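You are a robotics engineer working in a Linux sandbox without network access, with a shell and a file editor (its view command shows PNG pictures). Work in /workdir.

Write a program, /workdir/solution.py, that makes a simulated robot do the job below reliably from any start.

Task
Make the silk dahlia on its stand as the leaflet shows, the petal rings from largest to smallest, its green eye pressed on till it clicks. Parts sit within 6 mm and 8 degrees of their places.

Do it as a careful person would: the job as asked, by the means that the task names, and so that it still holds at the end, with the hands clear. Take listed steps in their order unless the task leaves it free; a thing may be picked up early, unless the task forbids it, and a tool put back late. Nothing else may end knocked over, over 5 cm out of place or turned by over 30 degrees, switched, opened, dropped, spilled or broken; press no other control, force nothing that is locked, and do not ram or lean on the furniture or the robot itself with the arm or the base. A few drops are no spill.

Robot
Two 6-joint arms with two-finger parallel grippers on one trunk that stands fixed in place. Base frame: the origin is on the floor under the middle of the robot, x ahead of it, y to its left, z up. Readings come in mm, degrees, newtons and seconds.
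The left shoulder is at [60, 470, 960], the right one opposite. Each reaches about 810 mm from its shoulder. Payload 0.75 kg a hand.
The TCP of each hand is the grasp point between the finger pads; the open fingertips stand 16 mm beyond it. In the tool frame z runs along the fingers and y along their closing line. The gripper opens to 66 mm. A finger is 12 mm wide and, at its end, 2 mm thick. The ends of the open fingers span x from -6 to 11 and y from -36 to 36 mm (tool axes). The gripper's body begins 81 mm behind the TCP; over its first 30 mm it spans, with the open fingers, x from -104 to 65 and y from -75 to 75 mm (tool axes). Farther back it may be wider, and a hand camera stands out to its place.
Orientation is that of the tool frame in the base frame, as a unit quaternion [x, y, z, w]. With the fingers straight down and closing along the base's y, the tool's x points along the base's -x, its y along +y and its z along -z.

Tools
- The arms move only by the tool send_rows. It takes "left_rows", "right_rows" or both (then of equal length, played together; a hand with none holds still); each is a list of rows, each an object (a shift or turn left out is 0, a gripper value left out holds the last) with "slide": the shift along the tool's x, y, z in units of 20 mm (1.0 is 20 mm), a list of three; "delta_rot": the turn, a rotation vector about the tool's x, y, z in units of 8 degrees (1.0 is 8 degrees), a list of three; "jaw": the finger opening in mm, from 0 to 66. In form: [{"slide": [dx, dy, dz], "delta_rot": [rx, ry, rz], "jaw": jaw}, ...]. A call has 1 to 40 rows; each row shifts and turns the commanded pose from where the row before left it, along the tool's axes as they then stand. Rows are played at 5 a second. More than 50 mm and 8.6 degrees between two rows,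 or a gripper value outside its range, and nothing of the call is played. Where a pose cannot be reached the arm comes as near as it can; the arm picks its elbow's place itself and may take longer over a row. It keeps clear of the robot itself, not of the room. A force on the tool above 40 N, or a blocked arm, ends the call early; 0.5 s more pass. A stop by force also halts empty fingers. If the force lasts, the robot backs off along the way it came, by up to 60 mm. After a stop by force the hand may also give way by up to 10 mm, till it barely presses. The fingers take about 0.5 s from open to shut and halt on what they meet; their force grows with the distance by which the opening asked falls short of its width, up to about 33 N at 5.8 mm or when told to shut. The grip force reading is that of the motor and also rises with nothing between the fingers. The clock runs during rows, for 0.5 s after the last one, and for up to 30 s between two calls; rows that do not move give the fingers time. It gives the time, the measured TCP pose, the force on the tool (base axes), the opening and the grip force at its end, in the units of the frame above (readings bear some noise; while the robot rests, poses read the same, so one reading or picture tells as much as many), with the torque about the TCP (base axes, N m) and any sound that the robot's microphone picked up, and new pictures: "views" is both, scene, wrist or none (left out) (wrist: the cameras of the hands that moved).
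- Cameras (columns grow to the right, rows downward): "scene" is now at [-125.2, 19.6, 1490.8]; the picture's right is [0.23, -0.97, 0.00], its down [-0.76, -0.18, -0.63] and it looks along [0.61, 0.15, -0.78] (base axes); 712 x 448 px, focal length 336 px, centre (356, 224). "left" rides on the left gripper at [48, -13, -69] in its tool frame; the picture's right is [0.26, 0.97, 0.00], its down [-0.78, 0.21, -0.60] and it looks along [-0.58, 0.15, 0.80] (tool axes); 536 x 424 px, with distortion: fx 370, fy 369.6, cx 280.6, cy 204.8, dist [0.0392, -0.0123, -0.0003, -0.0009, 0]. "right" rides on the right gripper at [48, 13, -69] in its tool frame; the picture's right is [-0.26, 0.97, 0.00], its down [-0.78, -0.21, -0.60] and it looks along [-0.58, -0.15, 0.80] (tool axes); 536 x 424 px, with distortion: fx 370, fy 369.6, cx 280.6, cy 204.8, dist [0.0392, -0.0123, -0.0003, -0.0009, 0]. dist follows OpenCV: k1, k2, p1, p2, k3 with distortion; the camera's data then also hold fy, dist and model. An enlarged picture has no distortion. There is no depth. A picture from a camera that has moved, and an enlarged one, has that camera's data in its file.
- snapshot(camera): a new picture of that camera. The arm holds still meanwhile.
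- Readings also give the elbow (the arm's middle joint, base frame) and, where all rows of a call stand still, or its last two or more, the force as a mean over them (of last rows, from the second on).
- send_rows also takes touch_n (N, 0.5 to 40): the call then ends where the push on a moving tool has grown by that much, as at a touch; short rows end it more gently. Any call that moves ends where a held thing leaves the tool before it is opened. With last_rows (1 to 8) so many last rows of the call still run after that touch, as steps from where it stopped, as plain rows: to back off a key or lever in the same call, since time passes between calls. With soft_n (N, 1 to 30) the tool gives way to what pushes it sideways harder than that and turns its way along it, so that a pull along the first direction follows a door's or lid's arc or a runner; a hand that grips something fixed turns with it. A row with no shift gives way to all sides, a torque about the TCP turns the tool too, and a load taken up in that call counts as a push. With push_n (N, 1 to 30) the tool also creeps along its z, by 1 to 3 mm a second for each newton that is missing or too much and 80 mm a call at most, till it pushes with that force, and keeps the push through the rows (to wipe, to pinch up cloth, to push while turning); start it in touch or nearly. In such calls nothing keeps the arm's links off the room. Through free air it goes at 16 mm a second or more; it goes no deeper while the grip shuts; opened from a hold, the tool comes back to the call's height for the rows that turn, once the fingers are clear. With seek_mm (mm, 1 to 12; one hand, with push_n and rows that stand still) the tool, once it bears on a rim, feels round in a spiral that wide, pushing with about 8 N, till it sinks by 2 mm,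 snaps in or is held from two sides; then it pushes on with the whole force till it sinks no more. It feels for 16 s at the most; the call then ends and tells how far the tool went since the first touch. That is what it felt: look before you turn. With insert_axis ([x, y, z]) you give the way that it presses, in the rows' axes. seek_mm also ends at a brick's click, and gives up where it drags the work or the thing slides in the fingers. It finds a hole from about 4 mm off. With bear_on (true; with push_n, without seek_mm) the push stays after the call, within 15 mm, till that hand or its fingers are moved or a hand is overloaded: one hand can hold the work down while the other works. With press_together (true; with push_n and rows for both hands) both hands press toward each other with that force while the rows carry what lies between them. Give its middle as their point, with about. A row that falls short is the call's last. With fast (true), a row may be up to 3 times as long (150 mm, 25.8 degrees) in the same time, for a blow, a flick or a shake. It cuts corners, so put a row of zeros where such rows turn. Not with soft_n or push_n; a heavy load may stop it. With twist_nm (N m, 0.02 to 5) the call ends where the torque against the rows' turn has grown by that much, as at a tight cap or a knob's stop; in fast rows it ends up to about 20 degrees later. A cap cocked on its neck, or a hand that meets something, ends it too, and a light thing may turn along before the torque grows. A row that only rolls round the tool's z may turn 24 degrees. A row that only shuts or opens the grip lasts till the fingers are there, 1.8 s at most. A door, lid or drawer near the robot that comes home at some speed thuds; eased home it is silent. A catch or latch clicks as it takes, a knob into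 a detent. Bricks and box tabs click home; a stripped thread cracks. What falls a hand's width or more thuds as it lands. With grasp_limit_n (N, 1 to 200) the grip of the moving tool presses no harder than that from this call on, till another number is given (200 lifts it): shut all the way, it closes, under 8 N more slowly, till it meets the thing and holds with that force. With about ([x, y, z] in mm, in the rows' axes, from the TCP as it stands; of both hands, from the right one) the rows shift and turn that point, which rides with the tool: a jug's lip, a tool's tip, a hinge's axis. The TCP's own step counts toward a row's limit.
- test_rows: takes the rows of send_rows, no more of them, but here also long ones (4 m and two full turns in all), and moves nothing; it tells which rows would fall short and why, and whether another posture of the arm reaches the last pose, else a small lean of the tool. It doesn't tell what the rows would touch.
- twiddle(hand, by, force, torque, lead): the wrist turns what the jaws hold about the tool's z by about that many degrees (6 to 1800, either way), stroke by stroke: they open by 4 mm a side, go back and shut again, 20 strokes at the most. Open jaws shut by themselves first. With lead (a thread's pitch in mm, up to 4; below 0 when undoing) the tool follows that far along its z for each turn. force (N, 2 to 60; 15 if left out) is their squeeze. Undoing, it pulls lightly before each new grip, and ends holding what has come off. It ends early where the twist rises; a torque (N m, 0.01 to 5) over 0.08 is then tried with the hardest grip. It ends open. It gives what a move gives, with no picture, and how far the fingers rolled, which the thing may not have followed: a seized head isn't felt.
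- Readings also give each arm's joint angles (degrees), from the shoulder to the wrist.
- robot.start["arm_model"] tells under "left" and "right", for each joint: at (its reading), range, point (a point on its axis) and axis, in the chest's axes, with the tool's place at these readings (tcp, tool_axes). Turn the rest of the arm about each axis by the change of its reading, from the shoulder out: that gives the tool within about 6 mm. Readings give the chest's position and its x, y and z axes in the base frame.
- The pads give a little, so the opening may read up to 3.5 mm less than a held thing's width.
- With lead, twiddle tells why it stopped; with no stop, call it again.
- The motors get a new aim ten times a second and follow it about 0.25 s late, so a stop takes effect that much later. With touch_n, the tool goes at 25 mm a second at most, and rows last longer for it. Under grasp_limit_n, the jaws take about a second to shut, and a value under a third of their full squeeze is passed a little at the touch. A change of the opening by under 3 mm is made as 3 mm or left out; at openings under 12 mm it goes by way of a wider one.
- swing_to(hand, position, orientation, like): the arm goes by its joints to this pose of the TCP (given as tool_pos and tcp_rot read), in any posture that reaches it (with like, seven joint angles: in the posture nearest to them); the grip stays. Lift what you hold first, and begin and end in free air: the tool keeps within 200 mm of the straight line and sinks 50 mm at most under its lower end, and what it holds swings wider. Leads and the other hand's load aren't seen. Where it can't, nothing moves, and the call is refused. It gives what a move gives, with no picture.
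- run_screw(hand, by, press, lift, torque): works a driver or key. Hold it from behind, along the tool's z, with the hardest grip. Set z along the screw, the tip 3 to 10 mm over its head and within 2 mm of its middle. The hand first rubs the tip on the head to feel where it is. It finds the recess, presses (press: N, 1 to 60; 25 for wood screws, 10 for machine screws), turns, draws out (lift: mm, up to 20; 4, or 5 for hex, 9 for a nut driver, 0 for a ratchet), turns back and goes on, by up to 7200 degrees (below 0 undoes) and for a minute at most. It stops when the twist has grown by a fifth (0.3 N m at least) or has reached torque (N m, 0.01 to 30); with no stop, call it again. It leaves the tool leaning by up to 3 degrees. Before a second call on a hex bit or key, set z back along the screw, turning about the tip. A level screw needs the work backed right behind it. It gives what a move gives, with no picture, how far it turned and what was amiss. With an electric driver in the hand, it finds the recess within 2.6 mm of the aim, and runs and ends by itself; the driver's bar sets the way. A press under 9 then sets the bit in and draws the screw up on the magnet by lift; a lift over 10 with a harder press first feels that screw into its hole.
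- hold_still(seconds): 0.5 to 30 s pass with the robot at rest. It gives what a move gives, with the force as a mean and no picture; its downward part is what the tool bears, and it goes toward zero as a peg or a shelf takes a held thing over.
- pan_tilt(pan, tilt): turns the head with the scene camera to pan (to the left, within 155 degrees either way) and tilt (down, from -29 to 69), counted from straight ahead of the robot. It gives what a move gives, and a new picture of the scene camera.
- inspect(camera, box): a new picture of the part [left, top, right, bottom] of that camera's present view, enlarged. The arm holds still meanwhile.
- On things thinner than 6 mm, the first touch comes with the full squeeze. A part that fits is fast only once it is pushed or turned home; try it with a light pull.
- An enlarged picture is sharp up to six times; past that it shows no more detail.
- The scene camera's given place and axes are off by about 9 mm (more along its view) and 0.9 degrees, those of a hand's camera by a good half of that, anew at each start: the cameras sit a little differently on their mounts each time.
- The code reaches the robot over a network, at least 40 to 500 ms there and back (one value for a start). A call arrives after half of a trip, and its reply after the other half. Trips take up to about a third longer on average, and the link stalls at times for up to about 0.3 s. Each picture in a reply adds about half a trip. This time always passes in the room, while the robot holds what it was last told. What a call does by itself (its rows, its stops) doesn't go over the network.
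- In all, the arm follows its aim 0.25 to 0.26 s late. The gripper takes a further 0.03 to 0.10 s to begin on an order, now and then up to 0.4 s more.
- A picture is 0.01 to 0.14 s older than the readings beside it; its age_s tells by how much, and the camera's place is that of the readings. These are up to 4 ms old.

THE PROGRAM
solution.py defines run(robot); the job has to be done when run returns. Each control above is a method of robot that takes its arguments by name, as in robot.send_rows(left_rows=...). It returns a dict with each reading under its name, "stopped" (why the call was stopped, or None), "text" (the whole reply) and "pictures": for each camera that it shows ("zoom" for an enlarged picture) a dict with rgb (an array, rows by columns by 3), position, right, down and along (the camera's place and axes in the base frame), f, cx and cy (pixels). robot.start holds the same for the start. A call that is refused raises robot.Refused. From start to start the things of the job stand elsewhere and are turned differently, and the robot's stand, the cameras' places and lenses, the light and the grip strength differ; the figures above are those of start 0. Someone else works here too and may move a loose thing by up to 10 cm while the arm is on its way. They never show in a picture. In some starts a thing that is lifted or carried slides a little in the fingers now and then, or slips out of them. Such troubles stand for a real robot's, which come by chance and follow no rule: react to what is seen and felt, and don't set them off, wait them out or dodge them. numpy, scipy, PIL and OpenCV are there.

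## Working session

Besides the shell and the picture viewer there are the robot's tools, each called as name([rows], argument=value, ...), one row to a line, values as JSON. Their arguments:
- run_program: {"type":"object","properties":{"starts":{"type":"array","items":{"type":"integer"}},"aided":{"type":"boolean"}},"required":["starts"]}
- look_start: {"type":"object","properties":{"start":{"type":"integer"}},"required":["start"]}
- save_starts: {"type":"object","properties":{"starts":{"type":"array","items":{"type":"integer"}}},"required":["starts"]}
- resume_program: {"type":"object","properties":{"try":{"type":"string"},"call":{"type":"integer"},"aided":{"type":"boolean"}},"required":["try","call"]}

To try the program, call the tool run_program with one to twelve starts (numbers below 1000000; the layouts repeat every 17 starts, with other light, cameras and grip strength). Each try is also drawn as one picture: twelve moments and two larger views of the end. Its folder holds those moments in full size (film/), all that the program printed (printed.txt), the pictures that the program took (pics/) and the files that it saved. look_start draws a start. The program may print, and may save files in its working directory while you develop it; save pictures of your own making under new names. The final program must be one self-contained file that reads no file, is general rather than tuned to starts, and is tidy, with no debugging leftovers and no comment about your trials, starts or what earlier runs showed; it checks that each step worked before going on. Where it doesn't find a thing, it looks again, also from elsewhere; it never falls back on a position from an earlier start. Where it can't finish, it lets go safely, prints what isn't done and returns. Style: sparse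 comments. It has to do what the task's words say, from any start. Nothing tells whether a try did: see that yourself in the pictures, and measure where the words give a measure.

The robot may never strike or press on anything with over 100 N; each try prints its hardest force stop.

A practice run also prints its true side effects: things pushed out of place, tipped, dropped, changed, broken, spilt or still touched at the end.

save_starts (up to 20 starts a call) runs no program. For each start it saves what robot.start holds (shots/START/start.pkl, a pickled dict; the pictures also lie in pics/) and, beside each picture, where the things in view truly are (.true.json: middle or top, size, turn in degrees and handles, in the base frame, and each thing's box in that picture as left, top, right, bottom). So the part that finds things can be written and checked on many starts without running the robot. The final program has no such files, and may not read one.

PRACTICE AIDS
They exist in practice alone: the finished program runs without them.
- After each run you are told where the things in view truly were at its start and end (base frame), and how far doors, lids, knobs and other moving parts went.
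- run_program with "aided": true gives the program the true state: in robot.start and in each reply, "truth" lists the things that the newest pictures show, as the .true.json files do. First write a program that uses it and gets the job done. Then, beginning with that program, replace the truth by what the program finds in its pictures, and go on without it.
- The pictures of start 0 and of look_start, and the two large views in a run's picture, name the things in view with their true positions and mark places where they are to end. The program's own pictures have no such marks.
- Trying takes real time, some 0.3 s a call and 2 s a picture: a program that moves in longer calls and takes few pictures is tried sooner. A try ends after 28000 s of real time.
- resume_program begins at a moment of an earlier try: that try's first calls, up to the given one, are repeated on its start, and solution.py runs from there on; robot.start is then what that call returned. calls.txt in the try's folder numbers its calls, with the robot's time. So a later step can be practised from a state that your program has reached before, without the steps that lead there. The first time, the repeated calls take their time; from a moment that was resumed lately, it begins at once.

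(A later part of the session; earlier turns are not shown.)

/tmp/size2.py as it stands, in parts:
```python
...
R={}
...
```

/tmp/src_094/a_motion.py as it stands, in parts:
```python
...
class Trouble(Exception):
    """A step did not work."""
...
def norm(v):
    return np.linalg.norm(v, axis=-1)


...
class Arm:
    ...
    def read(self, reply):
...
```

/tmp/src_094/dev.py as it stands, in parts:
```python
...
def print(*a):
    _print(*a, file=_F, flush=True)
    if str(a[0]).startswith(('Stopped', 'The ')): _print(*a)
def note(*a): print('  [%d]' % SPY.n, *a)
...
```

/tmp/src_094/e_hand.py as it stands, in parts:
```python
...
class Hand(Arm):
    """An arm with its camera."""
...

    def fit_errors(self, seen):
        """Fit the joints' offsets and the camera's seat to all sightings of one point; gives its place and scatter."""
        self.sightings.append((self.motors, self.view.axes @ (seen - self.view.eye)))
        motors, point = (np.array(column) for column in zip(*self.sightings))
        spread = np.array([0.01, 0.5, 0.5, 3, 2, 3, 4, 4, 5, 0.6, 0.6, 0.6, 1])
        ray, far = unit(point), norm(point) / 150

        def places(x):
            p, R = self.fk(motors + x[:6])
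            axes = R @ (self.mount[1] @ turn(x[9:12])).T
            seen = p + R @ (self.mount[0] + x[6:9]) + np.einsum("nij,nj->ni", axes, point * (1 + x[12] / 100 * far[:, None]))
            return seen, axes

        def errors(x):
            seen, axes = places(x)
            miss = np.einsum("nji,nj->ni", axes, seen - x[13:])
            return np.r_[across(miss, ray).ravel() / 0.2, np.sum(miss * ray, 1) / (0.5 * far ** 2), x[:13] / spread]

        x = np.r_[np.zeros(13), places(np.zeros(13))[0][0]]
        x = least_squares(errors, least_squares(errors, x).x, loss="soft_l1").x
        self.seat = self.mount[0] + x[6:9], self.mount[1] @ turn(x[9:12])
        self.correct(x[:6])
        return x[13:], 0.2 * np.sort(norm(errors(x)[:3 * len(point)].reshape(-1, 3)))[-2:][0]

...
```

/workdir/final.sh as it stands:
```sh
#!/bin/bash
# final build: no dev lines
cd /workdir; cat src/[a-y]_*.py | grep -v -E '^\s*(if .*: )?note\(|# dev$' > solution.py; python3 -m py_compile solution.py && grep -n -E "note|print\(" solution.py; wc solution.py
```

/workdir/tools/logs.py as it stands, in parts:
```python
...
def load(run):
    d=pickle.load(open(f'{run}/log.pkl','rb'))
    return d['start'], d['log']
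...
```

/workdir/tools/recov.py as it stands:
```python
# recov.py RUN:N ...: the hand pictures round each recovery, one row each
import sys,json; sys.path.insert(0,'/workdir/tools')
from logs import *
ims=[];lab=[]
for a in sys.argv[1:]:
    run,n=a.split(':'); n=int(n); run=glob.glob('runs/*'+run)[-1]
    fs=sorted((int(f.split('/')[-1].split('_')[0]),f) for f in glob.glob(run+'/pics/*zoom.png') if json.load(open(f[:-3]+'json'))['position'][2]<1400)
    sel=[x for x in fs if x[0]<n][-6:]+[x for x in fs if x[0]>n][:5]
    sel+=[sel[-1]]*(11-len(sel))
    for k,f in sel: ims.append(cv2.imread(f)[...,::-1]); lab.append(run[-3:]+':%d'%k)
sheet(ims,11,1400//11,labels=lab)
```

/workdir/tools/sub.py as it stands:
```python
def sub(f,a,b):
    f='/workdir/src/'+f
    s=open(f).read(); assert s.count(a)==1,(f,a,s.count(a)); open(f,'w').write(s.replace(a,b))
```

```bash
cd /workdir && cat > /tmp/c.py <<'EOF'
exec(open('/workdir/tools/refit.py').read().split("if __name__")[0])
np.set_printoptions(precision=2,suppress=True,linewidth=200)
for run in ['096_start287','094_start280','094_start281','094_start282','094_start283']:
    s,L=load('/workdir/runs/'+run)
    for n in ('left','right'):
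        h=Hand(types.SimpleNamespace(start=s),n); p=s['pictures'][n]
        print(run,n,h.links,h.bias,h.shoulder,{k:p[k] for k in p if k in('f','fy','cx','cy','dist')})
s,L=load('/workdir/runs/096_start287')
for e in L[88:96]:
    r=e['r']; print(e['n'],e['call'],r.get('right_gripper_width'),{k:v for k,v in (r['pictures'].get('zoom') or {}).items() if k in('f','cx','cy')}, e['args'].get('box'))
for e in L[216:229]+L[255:267]:
    r=e['r']; print(e['n'],e['call'],r.get('right_gripper_width'),r.get('right_tool_pos'),r.get('right_contact_force'),r.get('right_grasp_force'))
EOF
python3 /tmp/c.py; python3 tools/show.py runs/096_start287 216 266 4; sed -n 1,60p src/c_view.py
```

```text
096_start287 left [305.85 299.98 199.73] [0.06 1.22 1.26] [ 60. 470. 960.] {'f': 370.0, 'cx': 280.6, 'cy': 204.8, 'fy': 369.6, 'dist': array([ 0.04, -0.01, -0.  , -0.  ,  0.  ])}
096_start287 right [305.89 300.01 199.73] [ 4.62 -1.25 -6.89] [  60. -470.  960.] {'f': 370.0, 'cx': 280.6, 'cy': 204.8, 'fy': 369.6, 'dist': array([ 0.04, -0.01, -0.  , -0.  ,  0.  ])}
094_start280 left [305.81 299.98 199.73] [-1.28  0.33  1.35] [ 59.9 470.  960. ] {'f': 370.0, 'cx': 280.6, 'cy': 204.8, 'fy': 369.6, 'dist': array([ 0.04, -0.01, -0.  , -0.  ,  0.  ])}
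094_start280 right [305.89 299.95 199.72] [-0.21 -0.06 -0.64] [  59.9 -470.   960. ] {'f': 370.0, 'cx': 280.6, 'cy': 204.8, 'fy': 369.6, 'dist': array([ 0.04, -0.01, -0.  , -0.  ,  0.  ])}
094_start281 left [305.85 300.   199.73] [ 0.94 -1.07  0.96] [ 60. 470. 960.] {'f': 370.0, 'cx': 280.6, 'cy': 204.8, 'fy': 369.6, 'dist': array([ 0.04, -0.01, -0.  , -0.  ,  0.  ])}
094_start281 right [305.83 299.99 199.72] [ 0.2  -0.08 -0.37] [  60. -470.  960.] {'f': 370.0, 'cx': 280.6, 'cy': 204.8, 'fy': 369.6, 'dist': array([ 0.04, -0.01, -0.  , -0.  ,  0.  ])}
094_start282 left [305.83 300.01 199.72] [ 0.02 -1.21  0.82] [ 59.8 470.  960. ] {'f': 370.0, 'cx': 280.6, 'cy': 204.8, 'fy': 369.6, 'dist': array([ 0.04, -0.01, -0.  , -0.  ,  0.  ])}
094_start282 right [305.91 299.93 199.72] [-0.04 -0.15 -0.4 ] [  59.8 -470.   960. ] {'f': 370.0, 'cx': 280.6, 'cy': 204.8, 'fy': 369.6, 'dist': array([ 0.04, -0.01, -0.  , -0.  ,  0.  ])}
094_start283 left [305.82 300.   199.73] [0.4  1.32 1.35] [ 60.  470.  959.9] {'f': 370.0, 'cx': 280.6, 'cy': 204.8, 'fy': 369.6, 'dist': array([ 0.04, -0.01, -0.  , -0.  ,  0.  ])}
094_start283 right [305.89 300.04 199.72] [ 0.26  0.25 -0.3 ] [  60.  -470.   959.9] {'f': 370.0, 'cx': 280.6, 'cy': 204.8, 'fy': 369.6, 'dist': array([ 0.04, -0.01, -0.  , -0.  ,  0.  ])}
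89 send_rows 60.1 {} None
90 send_rows 60.1 {} None
91 inspect None {'f': 745.6, 'cx': 261.7, 'cy': 288.4} [151.0643774893439, 60.9856294176349, 416.0996214040425, 270.640374603889]
92 send_rows 16.0 {} None
93 inspect None {'f': 1511.6, 'cx': 264.2, 'cy': 363.0} [216.23042454852066, 115.80784189566182, 346.71047437272625, 219.02340369689907]
94 send_rows 60.5 {} None
95 send_rows 60.5 {} None
96 send_rows 60.5 {} None
217 send_rows 21.4 [539.0, -202.7, 838.0] [4.6, 4.6, -2.8] 0.0
218 send_rows 21.4 [517.8, -164.9, 827.4] [0.5, -0.6, 1.9] 0.1
219 send_rows 21.4 [515.0, -163.7, 803.7] [1.1, 0.0, 2.4] 0.0
220 inspect None None None None
221 send_rows 21.4 [511.8, -163.8, 795.1] [0.3, 0.7, 0.6] 0.1
222 send_rows 21.4 [511.2, -164.6, 790.0] [0.0, -1.3, 1.6] 0.1
223 send_rows 21.4 [512.7, -164.1, 790.9] [1.2, -1.0, 0.9] 0.1
224 send_rows 21.4 [512.4, -164.3, 787.6] [0.8, -0.3, 1.5] 0.0
225 send_rows 21.4 [512.4, -164.7, 784.9] [-0.7, 0.5, 1.4] 0.1
226 send_rows 21.4 [511.8, -164.2, 779.7] [-1.6, -0.8, 1.5] 0.1
227 send_rows 21.4 [511.5, -164.3, 778.2] [-1.6, -1.1, 1.7] 0.0
228 send_rows 0.0 [510.4, -162.8, 777.1] [-1.3, -1.0, 1.4] 24.5
229 send_rows 0.0 [510.4, -162.8, 777.0] [-0.9, 0.2, 0.7] 24.7
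256 send_rows 21.1 [584.9, -159.3, 808.0] [0.1, 1.7, 1.6] 0.1
257 inspect None None None None
258 send_rows 21.1 [583.5, -160.8, 797.5] [1.5, 0.2, 1.4] 0.1
259 send_rows 21.1 [583.4, -160.9, 794.1] [-0.2, -0.1, 1.2] 0.1
260 send_rows 21.1 [582.9, -160.8, 789.7] [-0.3, -0.2, 2.6] 0.0
261 send_rows 21.1 [582.9, -160.5, 788.3] [-0.4, -0.8, 1.3] 0.0
262 send_rows 21.1 [582.4, -160.8, 783.5] [-0.6, -1.0, 1.8] 0.0
263 send_rows 21.1 [582.1, -160.8, 781.3] [0.1, -0.5, 2.6] 0.1
264 send_rows 11.3 [581.3, -160.6, 778.7] [-4.3, -2.3, 1.7] 13.6
265 inspect None None None None
266 send_rows 11.3 [580.6, -160.2, 805.3] [0.7, 0.0, -2.7] 13.6
267 inspect None None None None


class Camera:
    """A pinhole camera."""

    def __init__(self, eye, axes, f, middle, size):
        self.eye, self.axes, self.f = np.array(eye, float), np.array(axes, float), f
        self.middle, self.size = np.array(middle), np.array(size)

    def depth(self, points):
        return (points - self.eye) @ self.axes[2]

    def scale(self, point):
        """Pixels a millimetre."""
        return self.f / self.depth(point)

    def project(self, points):
        local = (np.asarray(points) - self.eye) @ self.axes.T
        return self.middle + self.f * local[..., :2] / local[..., 2:]

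    def ray(self, pixels):
        local = (np.asarray(pixels) - self.middle) / self.f
        return local @ self.axes[:2] + self.axes[2]

    def on_plane(self, pixels, point, normal=UP):
        ray = self.ray(pixels)
        return self.eye + ray * ((point - self.eye) @ normal / (ray @ normal))[..., None]

    def shows(self, pixels):
        return ((pixels > 1) & (pixels < self.size - 1)).all(-1)

    def box(self, points, border=0.0):
        """The box round these points, for an enlarged picture."""
        points = np.atleast_2d(points)
        pixels, border = self.project(points), border * self.scale(points.mean(0))
        low, high = pixels.min(0) - border, pixels.max(0) + border
        half = np.clip(((high - low) / self.size).max(), 1 / 6, 1) * self.size / 2
        middle = np.clip((low + high) / 2, half, self.size - half)
        return np.r_[middle - half, middle + half].tolist()


class View(Camera):
    """A picture with its camera."""

    def __init__(self, pic):
        rgb = pic["rgb"]
        super().__init__(pic["position"], [pic["right"], pic["down"], pic["along"]], pic["f"],
                         [pic["cx"], pic["cy"]], rgb.shape[1::-1])
        self.rgb = cv2.GaussianBlur(rgb.astype(np.float32), (0, 0), 0.8)

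    def colours(self, pixels):
        grid = (pixels - 0.5).astype(np.float32).reshape(len(pixels), -1, 2)
        found = cv2.remap(self.rgb, grid, None, cv2.INTER_LINEAR, borderMode=cv2.BORDER_REPLICATE)
        return found.reshape(pixels.shape[:-1] + (3,))

    def edges(self, pixels, normals, reach):
        """Offset and strength of the sharpest colour step along each normal."""
        steps = np.arange(-reach - 1, reach + 1.01, 0.5)
        strip = self.colours(pixels[:, None] + normals[:, None] * steps[:, None])
        slope = norm(strip[:, 4:] - strip[:, :-4]) / 2
```

View /tmp/m.png

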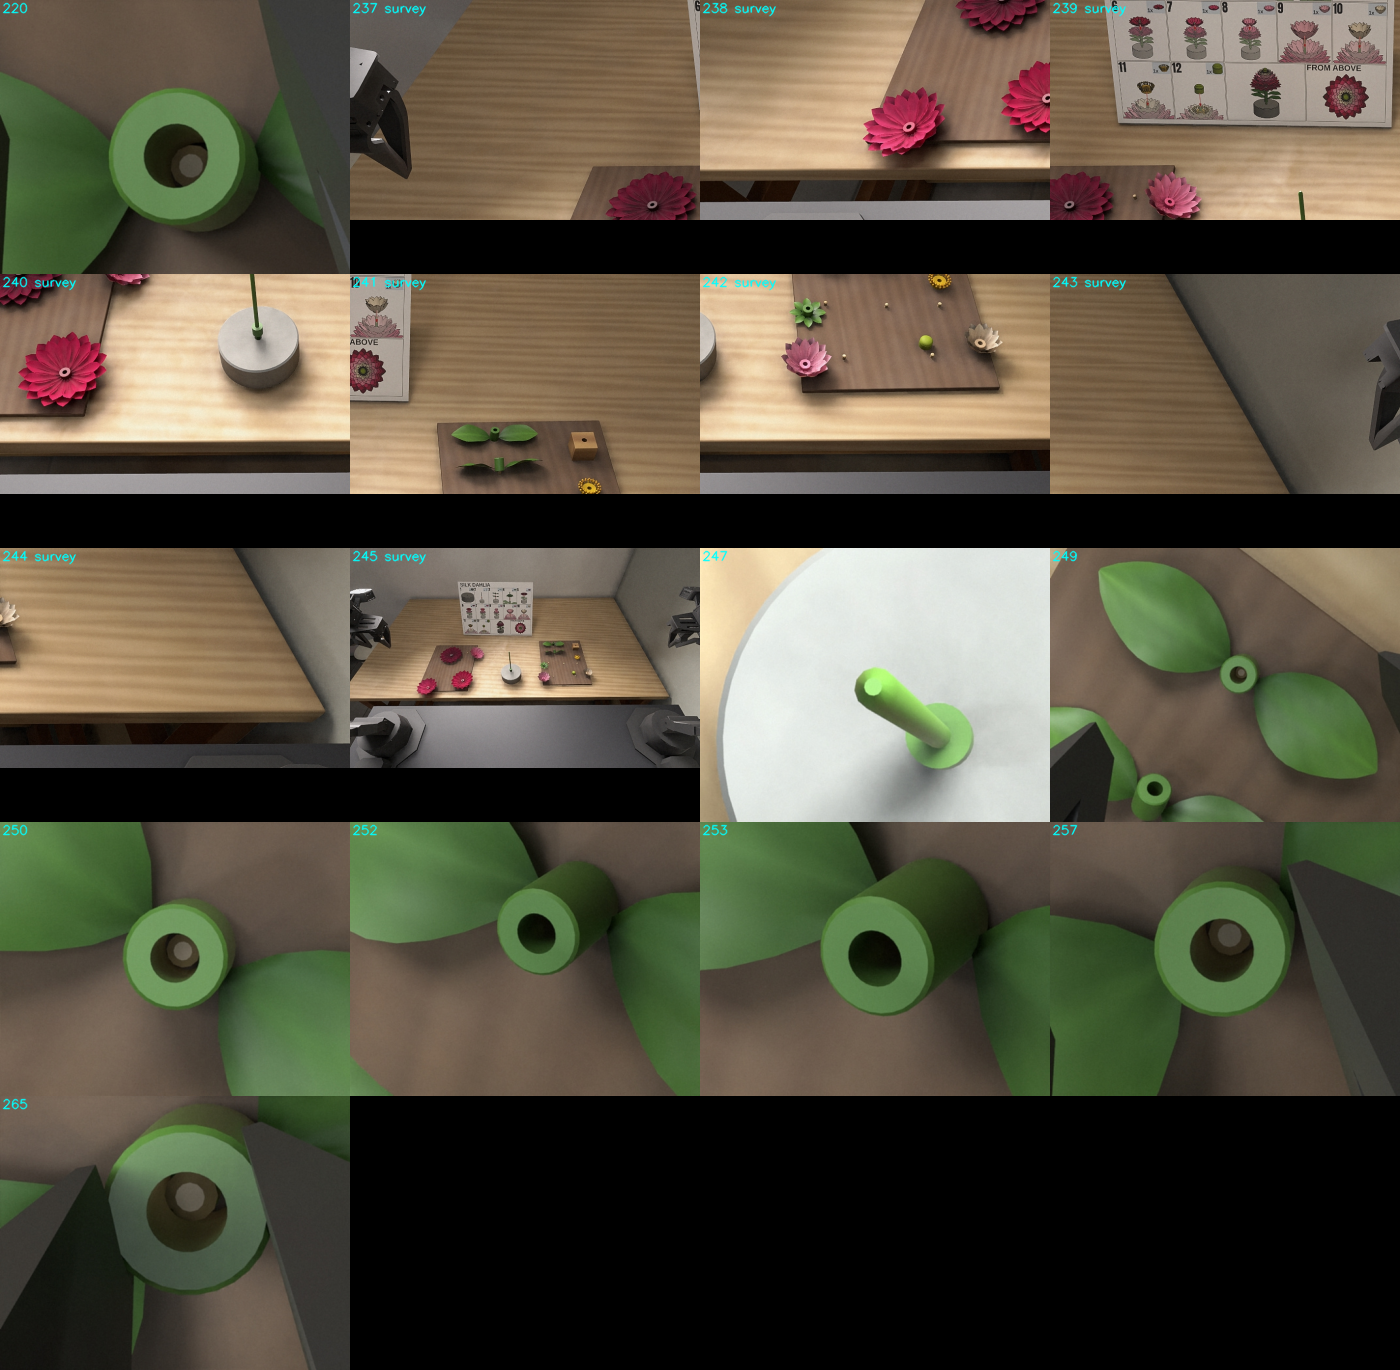

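```bash
cd /workdir && cat > /tmp/c.py <<'EOF'
import sys,glob,pickle,numpy as np,json,os
from scipy.spatial.transform import Rotation
np.set_printoptions(precision=2,suppress=True,linewidth=200)
runs=['runs/096_start287']+sorted(glob.glob('runs/094_*'))[:5]
for run in runs:
    d=pickle.load(open(run+'/log.pkl','rb')); s,L=d['start'],d['log']
    for h,side in (('left',1),('right',-1)):
        p=s['pictures'][h]; R0=Rotation.from_quat(s[h+'_tcp_rot']).as_matrix()
        M=Rotation.from_matrix(np.array([p['right'],p['down'],p['along']])@R0).as_matrix()
        m=np.array([47.8,-12.64*side,-69.45]); A=[];B=[]; told=None
        for e in L[:95]:
            r=e['r']
            if h+'_tool_pos' in r: told=np.array(r[h+'_tool_pos'])
            if e['call']=='inspect' and e['args']['camera']==h:
                z=r['pictures']['zoom']; R=Rotation.from_matrix(np.array([z['right'],z['down'],z['along']]).T@M).as_matrix()
                A.append(np.c_[R,np.eye(3)]); B.append(np.array(z['position'])-R@m-told)
        A=np.vstack(A);B=np.concatenate(B); x=np.linalg.lstsq(A,B,rcond=None)[0]
        print(run[-3:],h,'start',np.array(p['position'])-s[h+'_tool_pos']-R0@m,'delta',x[:3],'base',x[3:],'res %.2f'%np.std(A@x-B),'sd of plain',B.reshape(-1,3).std(0),'cond',np.sqrt(np.diag(np.linalg.inv(A.T@A))))
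out=[]
for f in glob.glob('shots/*/start.pkl'):
    s=pickle.load(open(f,'rb'))
    for h,side in (('left',1),('right',-1)):
        R0=Rotation.from_quat(s[h+'_tcp_rot']).as_matrix()
        out.append(np.linalg.norm(np.array(s['pictures'][h]['position'])-s[h+'_tool_pos']-R0@[47.8,-12.64*side,-69.45]))
print(len(out),np.sort(out)[::-1][:20])
EOF
python3 /tmp/c.py; grep -n "bias" src/*.py
```

```text
287 left start [0.06 1.22 1.26] delta [-0.05  0.04  0.29] base [0.03 1.19 1.46] res 0.20 sd of plain [0.22 0.24 0.19] cond [0.3  0.21 0.48 0.22 0.21 0.52]
287 right start [ 4.62 -1.25 -6.89] delta [-4.7  -1.11  6.56] base [ 0.09  0.11 -0.43] res 0.17 sd of plain [3.14 2.26 1.36] cond [0.26 0.21 0.44 0.22 0.21 0.46]
279 left start [-0.56  0.62  1.05] delta [-0.12 -0.03  0.02] base [-0.45  0.81  1.17] res 0.14 sd of plain [0.16 0.16 0.13] cond [0.29 0.21 0.45 0.21 0.21 0.49]
279 right start [-0.1   0.32 -0.67] delta [0.12 0.06 0.11] base [-0.    0.12 -0.41] res 0.15 sd of plain [0.15 0.2  0.17] cond [0.26 0.21 0.44 0.21 0.21 0.46]
280 left start [-1.28  0.33  1.35] delta [ 0.   -0.26  0.1 ] base [-1.37  0.66  1.43] res 0.14 sd of plain [0.14 0.27 0.16] cond [0.28 0.21 0.45 0.21 0.2  0.49]
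280 right start [-0.21 -0.06 -0.64] delta [ 0.04 -0.05  0.29] base [-0.26  0.21 -0.48] res 0.40 sd of plain [0.23 0.32 0.6 ] cond [0.26 0.21 0.48 0.22 0.21 0.5 ]
281 left start [ 0.94 -1.07  0.96] delta [0.07 0.13 0.14] base [ 0.72 -1.    1.3 ] res 0.16 sd of plain [0.19 0.2  0.19] cond [0.3  0.21 0.48 0.23 0.21 0.51]
281 right start [ 0.2  -0.08 -0.37] delta [-0.01  0.07  0.12] base [ 0.17 -0.27 -0.33] res 0.14 sd of plain [0.12 0.17 0.15] cond [0.29 0.22 0.53 0.22 0.22 0.56]
282 left start [ 0.02 -1.21  0.82] delta [-0.21 -0.16  0.01] base [-0.11 -1.03  1.15] res 0.18 sd of plain [0.25 0.25 0.17] cond [0.28 0.21 0.47 0.22 0.21 0.51]
282 right start [-0.04 -0.15 -0.4 ] delta [-0.09 -0.01  0.05] base [-0.02 -0.17 -0.43] res 0.17 sd of plain [0.15 0.15 0.21] cond [0.28 0.22 0.45 0.22 0.21 0.48]
283 left start [0.4  1.32 1.35] delta [-0.13 -0.01 -0.04] base [0.32 1.31 1.49] res 0.19 sd of plain [0.18 0.2  0.23] cond [0.27 0.22 0.44 0.23 0.22 0.47]
283 right start [ 0.26  0.25 -0.3 ] delta [-0.24  0.16  0.32] base [ 0.06  0.12 -0.19] res 0.16 sd of plain [0.23 0.24 0.17] cond [0.27 0.21 0.45 0.21 0.21 0.48]
40 [2.11 2.1  2.03 1.88 1.88 1.87 1.74 1.73 1.7  1.66 1.6  1.55 1.54 1.52 1.47 1.47 1.45 1.41 1.33 1.24]
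src/a_motion.py:94:        self.zero, self.aim, self.bias, self.offset = np.zeros(6), np.zeros(6), np.zeros(3), np.zeros(3)
src/a_motion.py:107:        self.locate(self.told[0] + self.bias, self.told[1])
src/e_hand.py:19:        self.bias = first.eye - self.p - self.R @ self.mount[0]
src/e_hand.py:57:        view.bias = view.eye - R @ self.mount[0] - self.told[0]
src/g_job.py:274:        spot, biases, misses = part.place, [], 0
src/g_job.py:278:            biases.append(hand.view.bias)
src/g_job.py:287:        hand.bias = np.median(biases, 0)
```

```bash
cd /workdir && python3 - <<'EOF'
exec(open('/workdir/tools/sub.py').read())
sub('e_hand.py','''        view.bias = view.eye - R @ self.mount[0] - self.told[0]
''','''        view.tool, view.bias = R, view.eye - R @ self.mount[0] - self.told[0]
''')
sub('e_hand.py','''    def fit_errors(self, seen):
''','''    def fit_bias(self, views):
        """The camera's given places differ from the tool's readings by a shift in the room, and maybe by one on the mount."""
        biases, ways = np.array([view.bias for view in views]), np.vstack([np.c_[view.tool, np.eye(3)] for view in views])
        on_mount, in_room = np.linalg.lstsq(ways, biases.ravel(), rcond=None)[0].reshape(2, 3)
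        note('mount', on_mount, in_room)
        if norm(on_mount) > 1.2:
            self.mount, self.bias = (self.mount[0] + on_mount, self.mount[1]), in_room
            raise Trouble(f"the {self.hand} camera sits elsewhere on its mount")
        self.bias = np.median(biases, 0)

    def fit_errors(self, seen):
''')
sub('g_job.py','spot, biases, misses = part.place, [], 0','spot, views, misses = part.place, [], 0')
sub('g_job.py','biases.append(hand.view.bias)','views.append(hand.view)')
sub('g_job.py','hand.bias = np.median(biases, 0)','hand.fit_bias(views)')
EOF
./build.sh; cat > /tmp/c.py <<'EOF'
import sys,glob,pickle,numpy as np,json,os,re
from scipy.spatial.transform import Rotation
np.set_printoptions(precision=2,suppress=True,linewidth=200)
out=[]
for f in sorted(glob.glob('runs/0[789]*/log.pkl'))[::-1][:110]:
    run=f[:-8]
    try: d=pickle.load(open(f,'rb'))
    except Exception: continue
    s,L=d['start'],d['log']; t=open(run+'/notes.txt').read()
    for h,side in (('left',1),('right',-1)):
        ns=[int(m[1]) for m in re.finditer(r'\[(\d+)\] calibrated '+h,t)]
        if not ns or h not in s['pictures']: continue
        p=s['pictures'][h]; R0=Rotation.from_quat(s[h+'_tcp_rot']).as_matrix()
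        M=Rotation.from_matrix(np.array([p['right'],p['down'],p['along']])@R0).as_matrix()
        m=np.array([47.8,-12.64*side,-69.45]); A=[];B=[]; told=None
        for i,e in enumerate(L[:ns[0]]):
            r=e['r']
            if h+'_tool_pos' in r: told=np.array(r[h+'_tool_pos'])
            if e['call']=='inspect' and e['args']['camera']==h and L[i+1]['call']!='inspect':
                z=r['pictures']['zoom']; R=Rotation.from_matrix(np.array([z['right'],z['down'],z['along']]).T@M).as_matrix()
                A.append(np.c_[R,np.eye(3)]); B.append(np.array(z['position'])-R@m-told)
        if len(A)<8: continue
        A=np.vstack(A[-11:]);B=np.concatenate(B[-11:]); x=np.linalg.lstsq(A,B,rcond=None)[0]
        out.append((np.linalg.norm(x[:3]),run,h,x,np.std(A@x-B)))
out.sort(key=lambda o:-o[0]); print(len(out))
for o in out[:10]: print('%.2f'%o[0],*o[1:4],'%.2f'%o[4])
EOF
timeout 60 python3 /tmp/c.py
```

```text
217
8.13 runs/096_start287 right [-4.7  -1.12  6.55  0.1   0.1  -0.44] 0.20
2.18 runs/094_start286 right [-1.29 -0.04  1.75  0.03 -0.23 -0.29] 0.14
1.57 runs/086_start235 right [ 1.21  0.44  0.9  -0.04 -0.05 -0.59] 0.19
0.79 runs/088_start237 left [-0.5  -0.1   0.6   0.55  0.98  1.88] 0.29
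0.72 runs/092_start272 right [ 0.63  0.22  0.29  0.26  0.18 -0.61] 0.17
0.61 runs/084_start223 right [-0.4  -0.11  0.44  0.08  0.41 -0.59] 0.12
0.59 runs/094_start283 right [-0.36  0.2   0.43  0.09  0.12 -0.06] 0.17
0.58 runs/092_start266 left [-0.35 -0.08  0.46  1.27 -0.3   1.14] 0.25
0.56 runs/082_start223 right [-0.3  -0.23  0.42 -0.05  0.35 -0.66] 0.19
0.53 runs/091_start266 left [-0.31 -0.14  0.41  1.27 -0.28  1.16] 0.29
```

run_program(starts=[287,286], aided=true)

```text
start 287: the program ran to its end; ended at 1310 s after 811 calls; force stops 0; side effects: none; picture: runs/097_start287/film.png
truly, at the start (base frame, mm): flower stand middle [380.0, 71.0, 760.0], turned 163.0 degrees; dahlia stem middle [562.0, -280.0, 837.0], turned -89.0 degrees; dahlia leaf collar middle [522.0, -162.0, 757.0], turned -89.0 degrees; dahlia leaf collar middle [589.0, -162.0, 757.0], turned -89.0 degrees; dahlia calyx middle [438.0, -98.0, 754.0], turned 44.0 degrees; petal ring middle [510.0, 406.0, 754.0], turned -5.0 degrees; petal ring middle [347.0, 308.0, 758.0], turned -96.0 degrees; petal ring middle [307.0, 464.0, 760.0], turned 43.0 degrees; petal ring middle [517.0, 267.0, 758.0], turned -109.0 degrees; petal ring middle [355.0, -89.0, 762.0], turned 89.0 degrees; petal ring middle [384.0, -311.0, 760.0], turned 25.0 degrees; stamen crown middle [487.0, -279.0, 755.0], turned 152.0 degrees; flower eye middle [388.0, -243.0, 755.0], turned -38.0 degrees; dahlia trimmings board middle [474.0, -203.0, 757.0], turned -89.0 degrees; dahlia parts board middle [443.0, 397.0, 747.0], turned -90.0 degrees
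truly, at the end (base frame, mm): flower stand middle [380.0, 71.0, 760.0], turned 163.0 degrees; dahlia leaf collar middle [381.0, 68.0, 829.0], turned -66.0 degrees; dahlia leaf collar middle [381.0, 69.0, 811.0], turned -66.0 degrees; dahlia calyx middle [381.0, 68.0, 844.0], turned -11.0 degrees; petal ring middle [381.0, 68.0, 856.0], turned 91.0 degrees; petal ring middle [381.0, 67.0, 869.0], turned -41.0 degrees; petal ring middle [381.0, 67.0, 881.0], turned 65.0 degrees; petal ring middle [380.0, 67.0, 891.0], turned -171.0 degrees; petal ring middle [381.0, 67.0, 900.0], turned 4.0 degrees; petal ring middle [380.0, 67.0, 907.0], turned -119.0 degrees; stamen crown middle [381.0, 67.0, 911.0], turned -53.0 degrees; flower eye middle [380.0, 67.0, 921.0], turned 177.0 degrees; dahlia parts board middle [443.0, 397.0, 747.0], turned -90.0 degrees

start 286: the program ran to its end; ended at 1265 s after 828 calls; force stops 0; side effects: none; picture: runs/097_start286/film.png
truly, at the start (base frame, mm): flower stand middle [392.0, 73.0, 760.0], turned 16.0 degrees; dahlia stem middle [552.0, -258.0, 837.0], turned -90.0 degrees; dahlia leaf collar middle [327.0, -309.0, 749.0], turned -4.0 degrees; dahlia leaf collar middle [593.0, -151.0, 757.0], turned 114.0 degrees; dahlia calyx middle [497.0, -93.0, 754.0], turned -120.0 degrees; petal ring middle [599.0, 510.0, 754.0], turned -91.0 degrees; petal ring middle [384.0, 259.0, 754.0], turned -108.0 degrees; petal ring middle [335.0, 464.0, 760.0], turned -133.0 degrees; petal ring middle [581.0, 309.0, 761.0], turned 169.0 degrees; petal ring middle [303.0, -124.0, 756.0], turned 54.0 degrees; petal ring middle [360.0, -225.0, 760.0], turned -90.0 degrees; stamen crown middle [459.0, -305.0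, 752.0], turned -174.0 degrees; flower eye middle [600.0, -277.0, 755.0], turned 94.0 degrees; dahlia trimmings board middle [465.0, -180.0, 757.0], turned -90.0 degrees; dahlia parts board middle [474.0, 396.0, 747.0], turned -86.0 degrees
truly, at the end (base frame, mm): flower stand middle [392.0, 74.0, 760.0], turned 16.0 degrees; dahlia leaf collar middle [392.0, 75.0, 829.0], turned 151.0 degrees; dahlia leaf collar middle [392.0, 75.0, 811.0], turned 149.0 degrees; petal ring middle [392.0, 75.0, 856.0], turned -175.0 degrees; petal ring middle [392.0, 76.0, 869.0], turned -166.0 degrees; petal ring middle [393.0, 76.0, 881.0], turned -115.0 degrees; petal ring middle [393.0, 77.0, 891.0], turned -67.0 degrees; petal ring middle [393.0, 77.0, 900.0], turned -117.0 degrees; petal ring middle [393.0, 77.0, 907.0], turned 120.0 degrees; stamen crown middle [393.0, 77.0, 911.0], turned -26.0 degrees; flower eye middle [393.0, 77.0, 921.0], turned 68.0 degrees; dahlia parts board middle [474.0, 396.0, 747.0], turned -86.0 degrees
```

```bash
cd /workdir; for r in runs/097_*; do echo $r; grep -E "mount|^tip|calibrated|TROUBLE|MISS|waists|pressed|END" $r/notes.txt | cut -c1-160; done; python3 tools/recov.py 095_start289:631 095_start290:821; cp -r src /tmp/src_097
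```

```text
runs/097_start286
  [47] calibrated left 124 mm ring 11 [ 0.    0.21 -0.19  3.35  2.3  -2.28] scatter 0.45
  [47] mount [-0.18 -0.02  0.04] [ 0.9  -0.92  1.35]
tip left [ 3.43 -0.09 17.77] 0.6201550387596899
  [88] calibrated right 62 mm ring 10 [-0.    0.11  0.67  0.86 -0.88  0.39] scatter 0.16
  [88] mount [-1.2  -0.09  1.63] [ 0.12 -0.12 -0.43]
  [88] TROUBLE the right camera sits elsewhere on its mount
  [138] calibrated right calyx 11 [ 0.    0.3   0.58  0.87 -0.97  0.65] scatter 0.16
  [138] mount [ 0.1  -0.05  0.21] [ 0.06 -0.18 -0.32]
tip right [ 2.64 -0.24 17.7 ] 0.7246963562753036
  [174] waists [-0.81  0.13] 781.0706190313115 774.2343173348229
  [814] pressed [ -0.52  -0.29 -10.75] [ 0.3  0.4 12. ]
END calls 828 cpu 107
runs/097_start287
  [47] calibrated left 124 mm ring 11 [-0.   -0.13 -0.12  0.16  1.46  0.52] scatter 0.16
  [47] mount [-0.03 -0.06  0.03] [0.04 1.02 1.18]
tip left [ 2.77 -0.34 17.15] 0.5277777777777778
  [88] calibrated right 62 mm ring 11 [-0.   -0.11  0.01  0.24 -0.28  3.38] scatter 0.19
  [88] mount [-4.64 -1.18  6.53] [-0.02  0.15 -0.53]
  [88] TROUBLE the right camera sits elsewhere on its mount
  [138] calibrated right calyx 11 [-0.   -0.13  0.02  0.25 -0.28  3.79] scatter 0.22
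  [138] mount [ 0.06  0.01 -0.15] [ 0.09  0.1  -0.72]
tip right [ 2.63 -0.4  18.  ] 0.54
  [174] waists [0.22 0.29] 781.8483095475787 779.8926207819482
  [797] pressed [ -0.81  -0.02 -11.33] [ 0.3  0.3 12.9]
END calls 811 cpu 100
```

View /tmp/m.png

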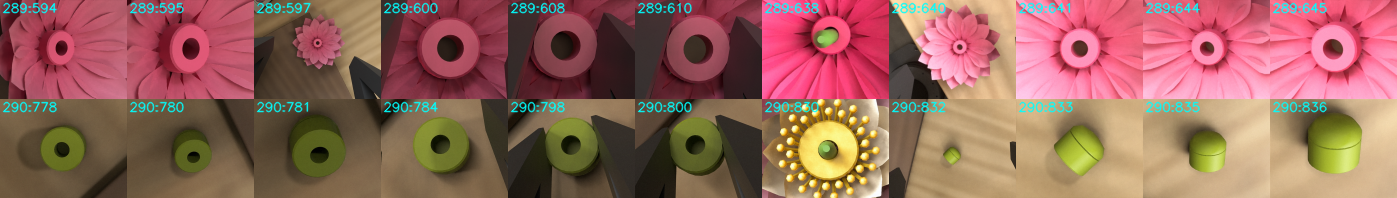

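```bash
cd /workdir && ./final.sh && grep -n "note(\|# dev\|truth\|open(\|pickle\|imwrite" solution.py; cp solution.py /tmp/final_098.py && cp solution.py final_098.bak && md5sum solution.py && diff /tmp/final_095.py solution.py; awk 'length>130' solution.py | wc -l
```

```text
2032:        print(f"The {hand.hand} hand could not be put away.")
2040:        print(f"Stopped, as {trouble}. Not in place: {', '.join(part.name for part in job.loose)}.")
  2043  13148 103630 solution.py
bc895ffd99aa0bd53643f70d33e35703  solution.py
867c867
<         view.bias = view.eye - R @ self.mount[0] - self.told[0]
---
>         view.tool, view.bias = R, view.eye - R @ self.mount[0] - self.told[0]
872a873,881
>     def fit_bias(self, views):
>         """The camera's given places differ from the tool's readings by a shift in the room, and maybe by one on the mount."""
>         biases, ways = np.array([view.bias for view in views]), np.vstack([np.c_[view.tool, np.eye(3)] for view in views])
>         on_mount, in_room = np.linalg.lstsq(ways, biases.ravel(), rcond=None)[0].reshape(2, 3)
>         if norm(on_mount) > 1.2:
>             self.mount, self.bias = (self.mount[0] + on_mount, self.mount[1]), in_room
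>             raise Trouble(f"the {self.hand} camera sits elsewhere on its mount")
>         self.bias = np.median(biases, 0)
> 
1434c1443
<         spot, biases, misses = part.place, [], 0
---
>         spot, views, misses = part.place, [], 0
1438c1447
<             biases.append(hand.view.bias)
---
>             views.append(hand.view)
1446c1455
<         hand.bias = np.median(biases, 0)
---
>         hand.fit_bias(views)
0
```

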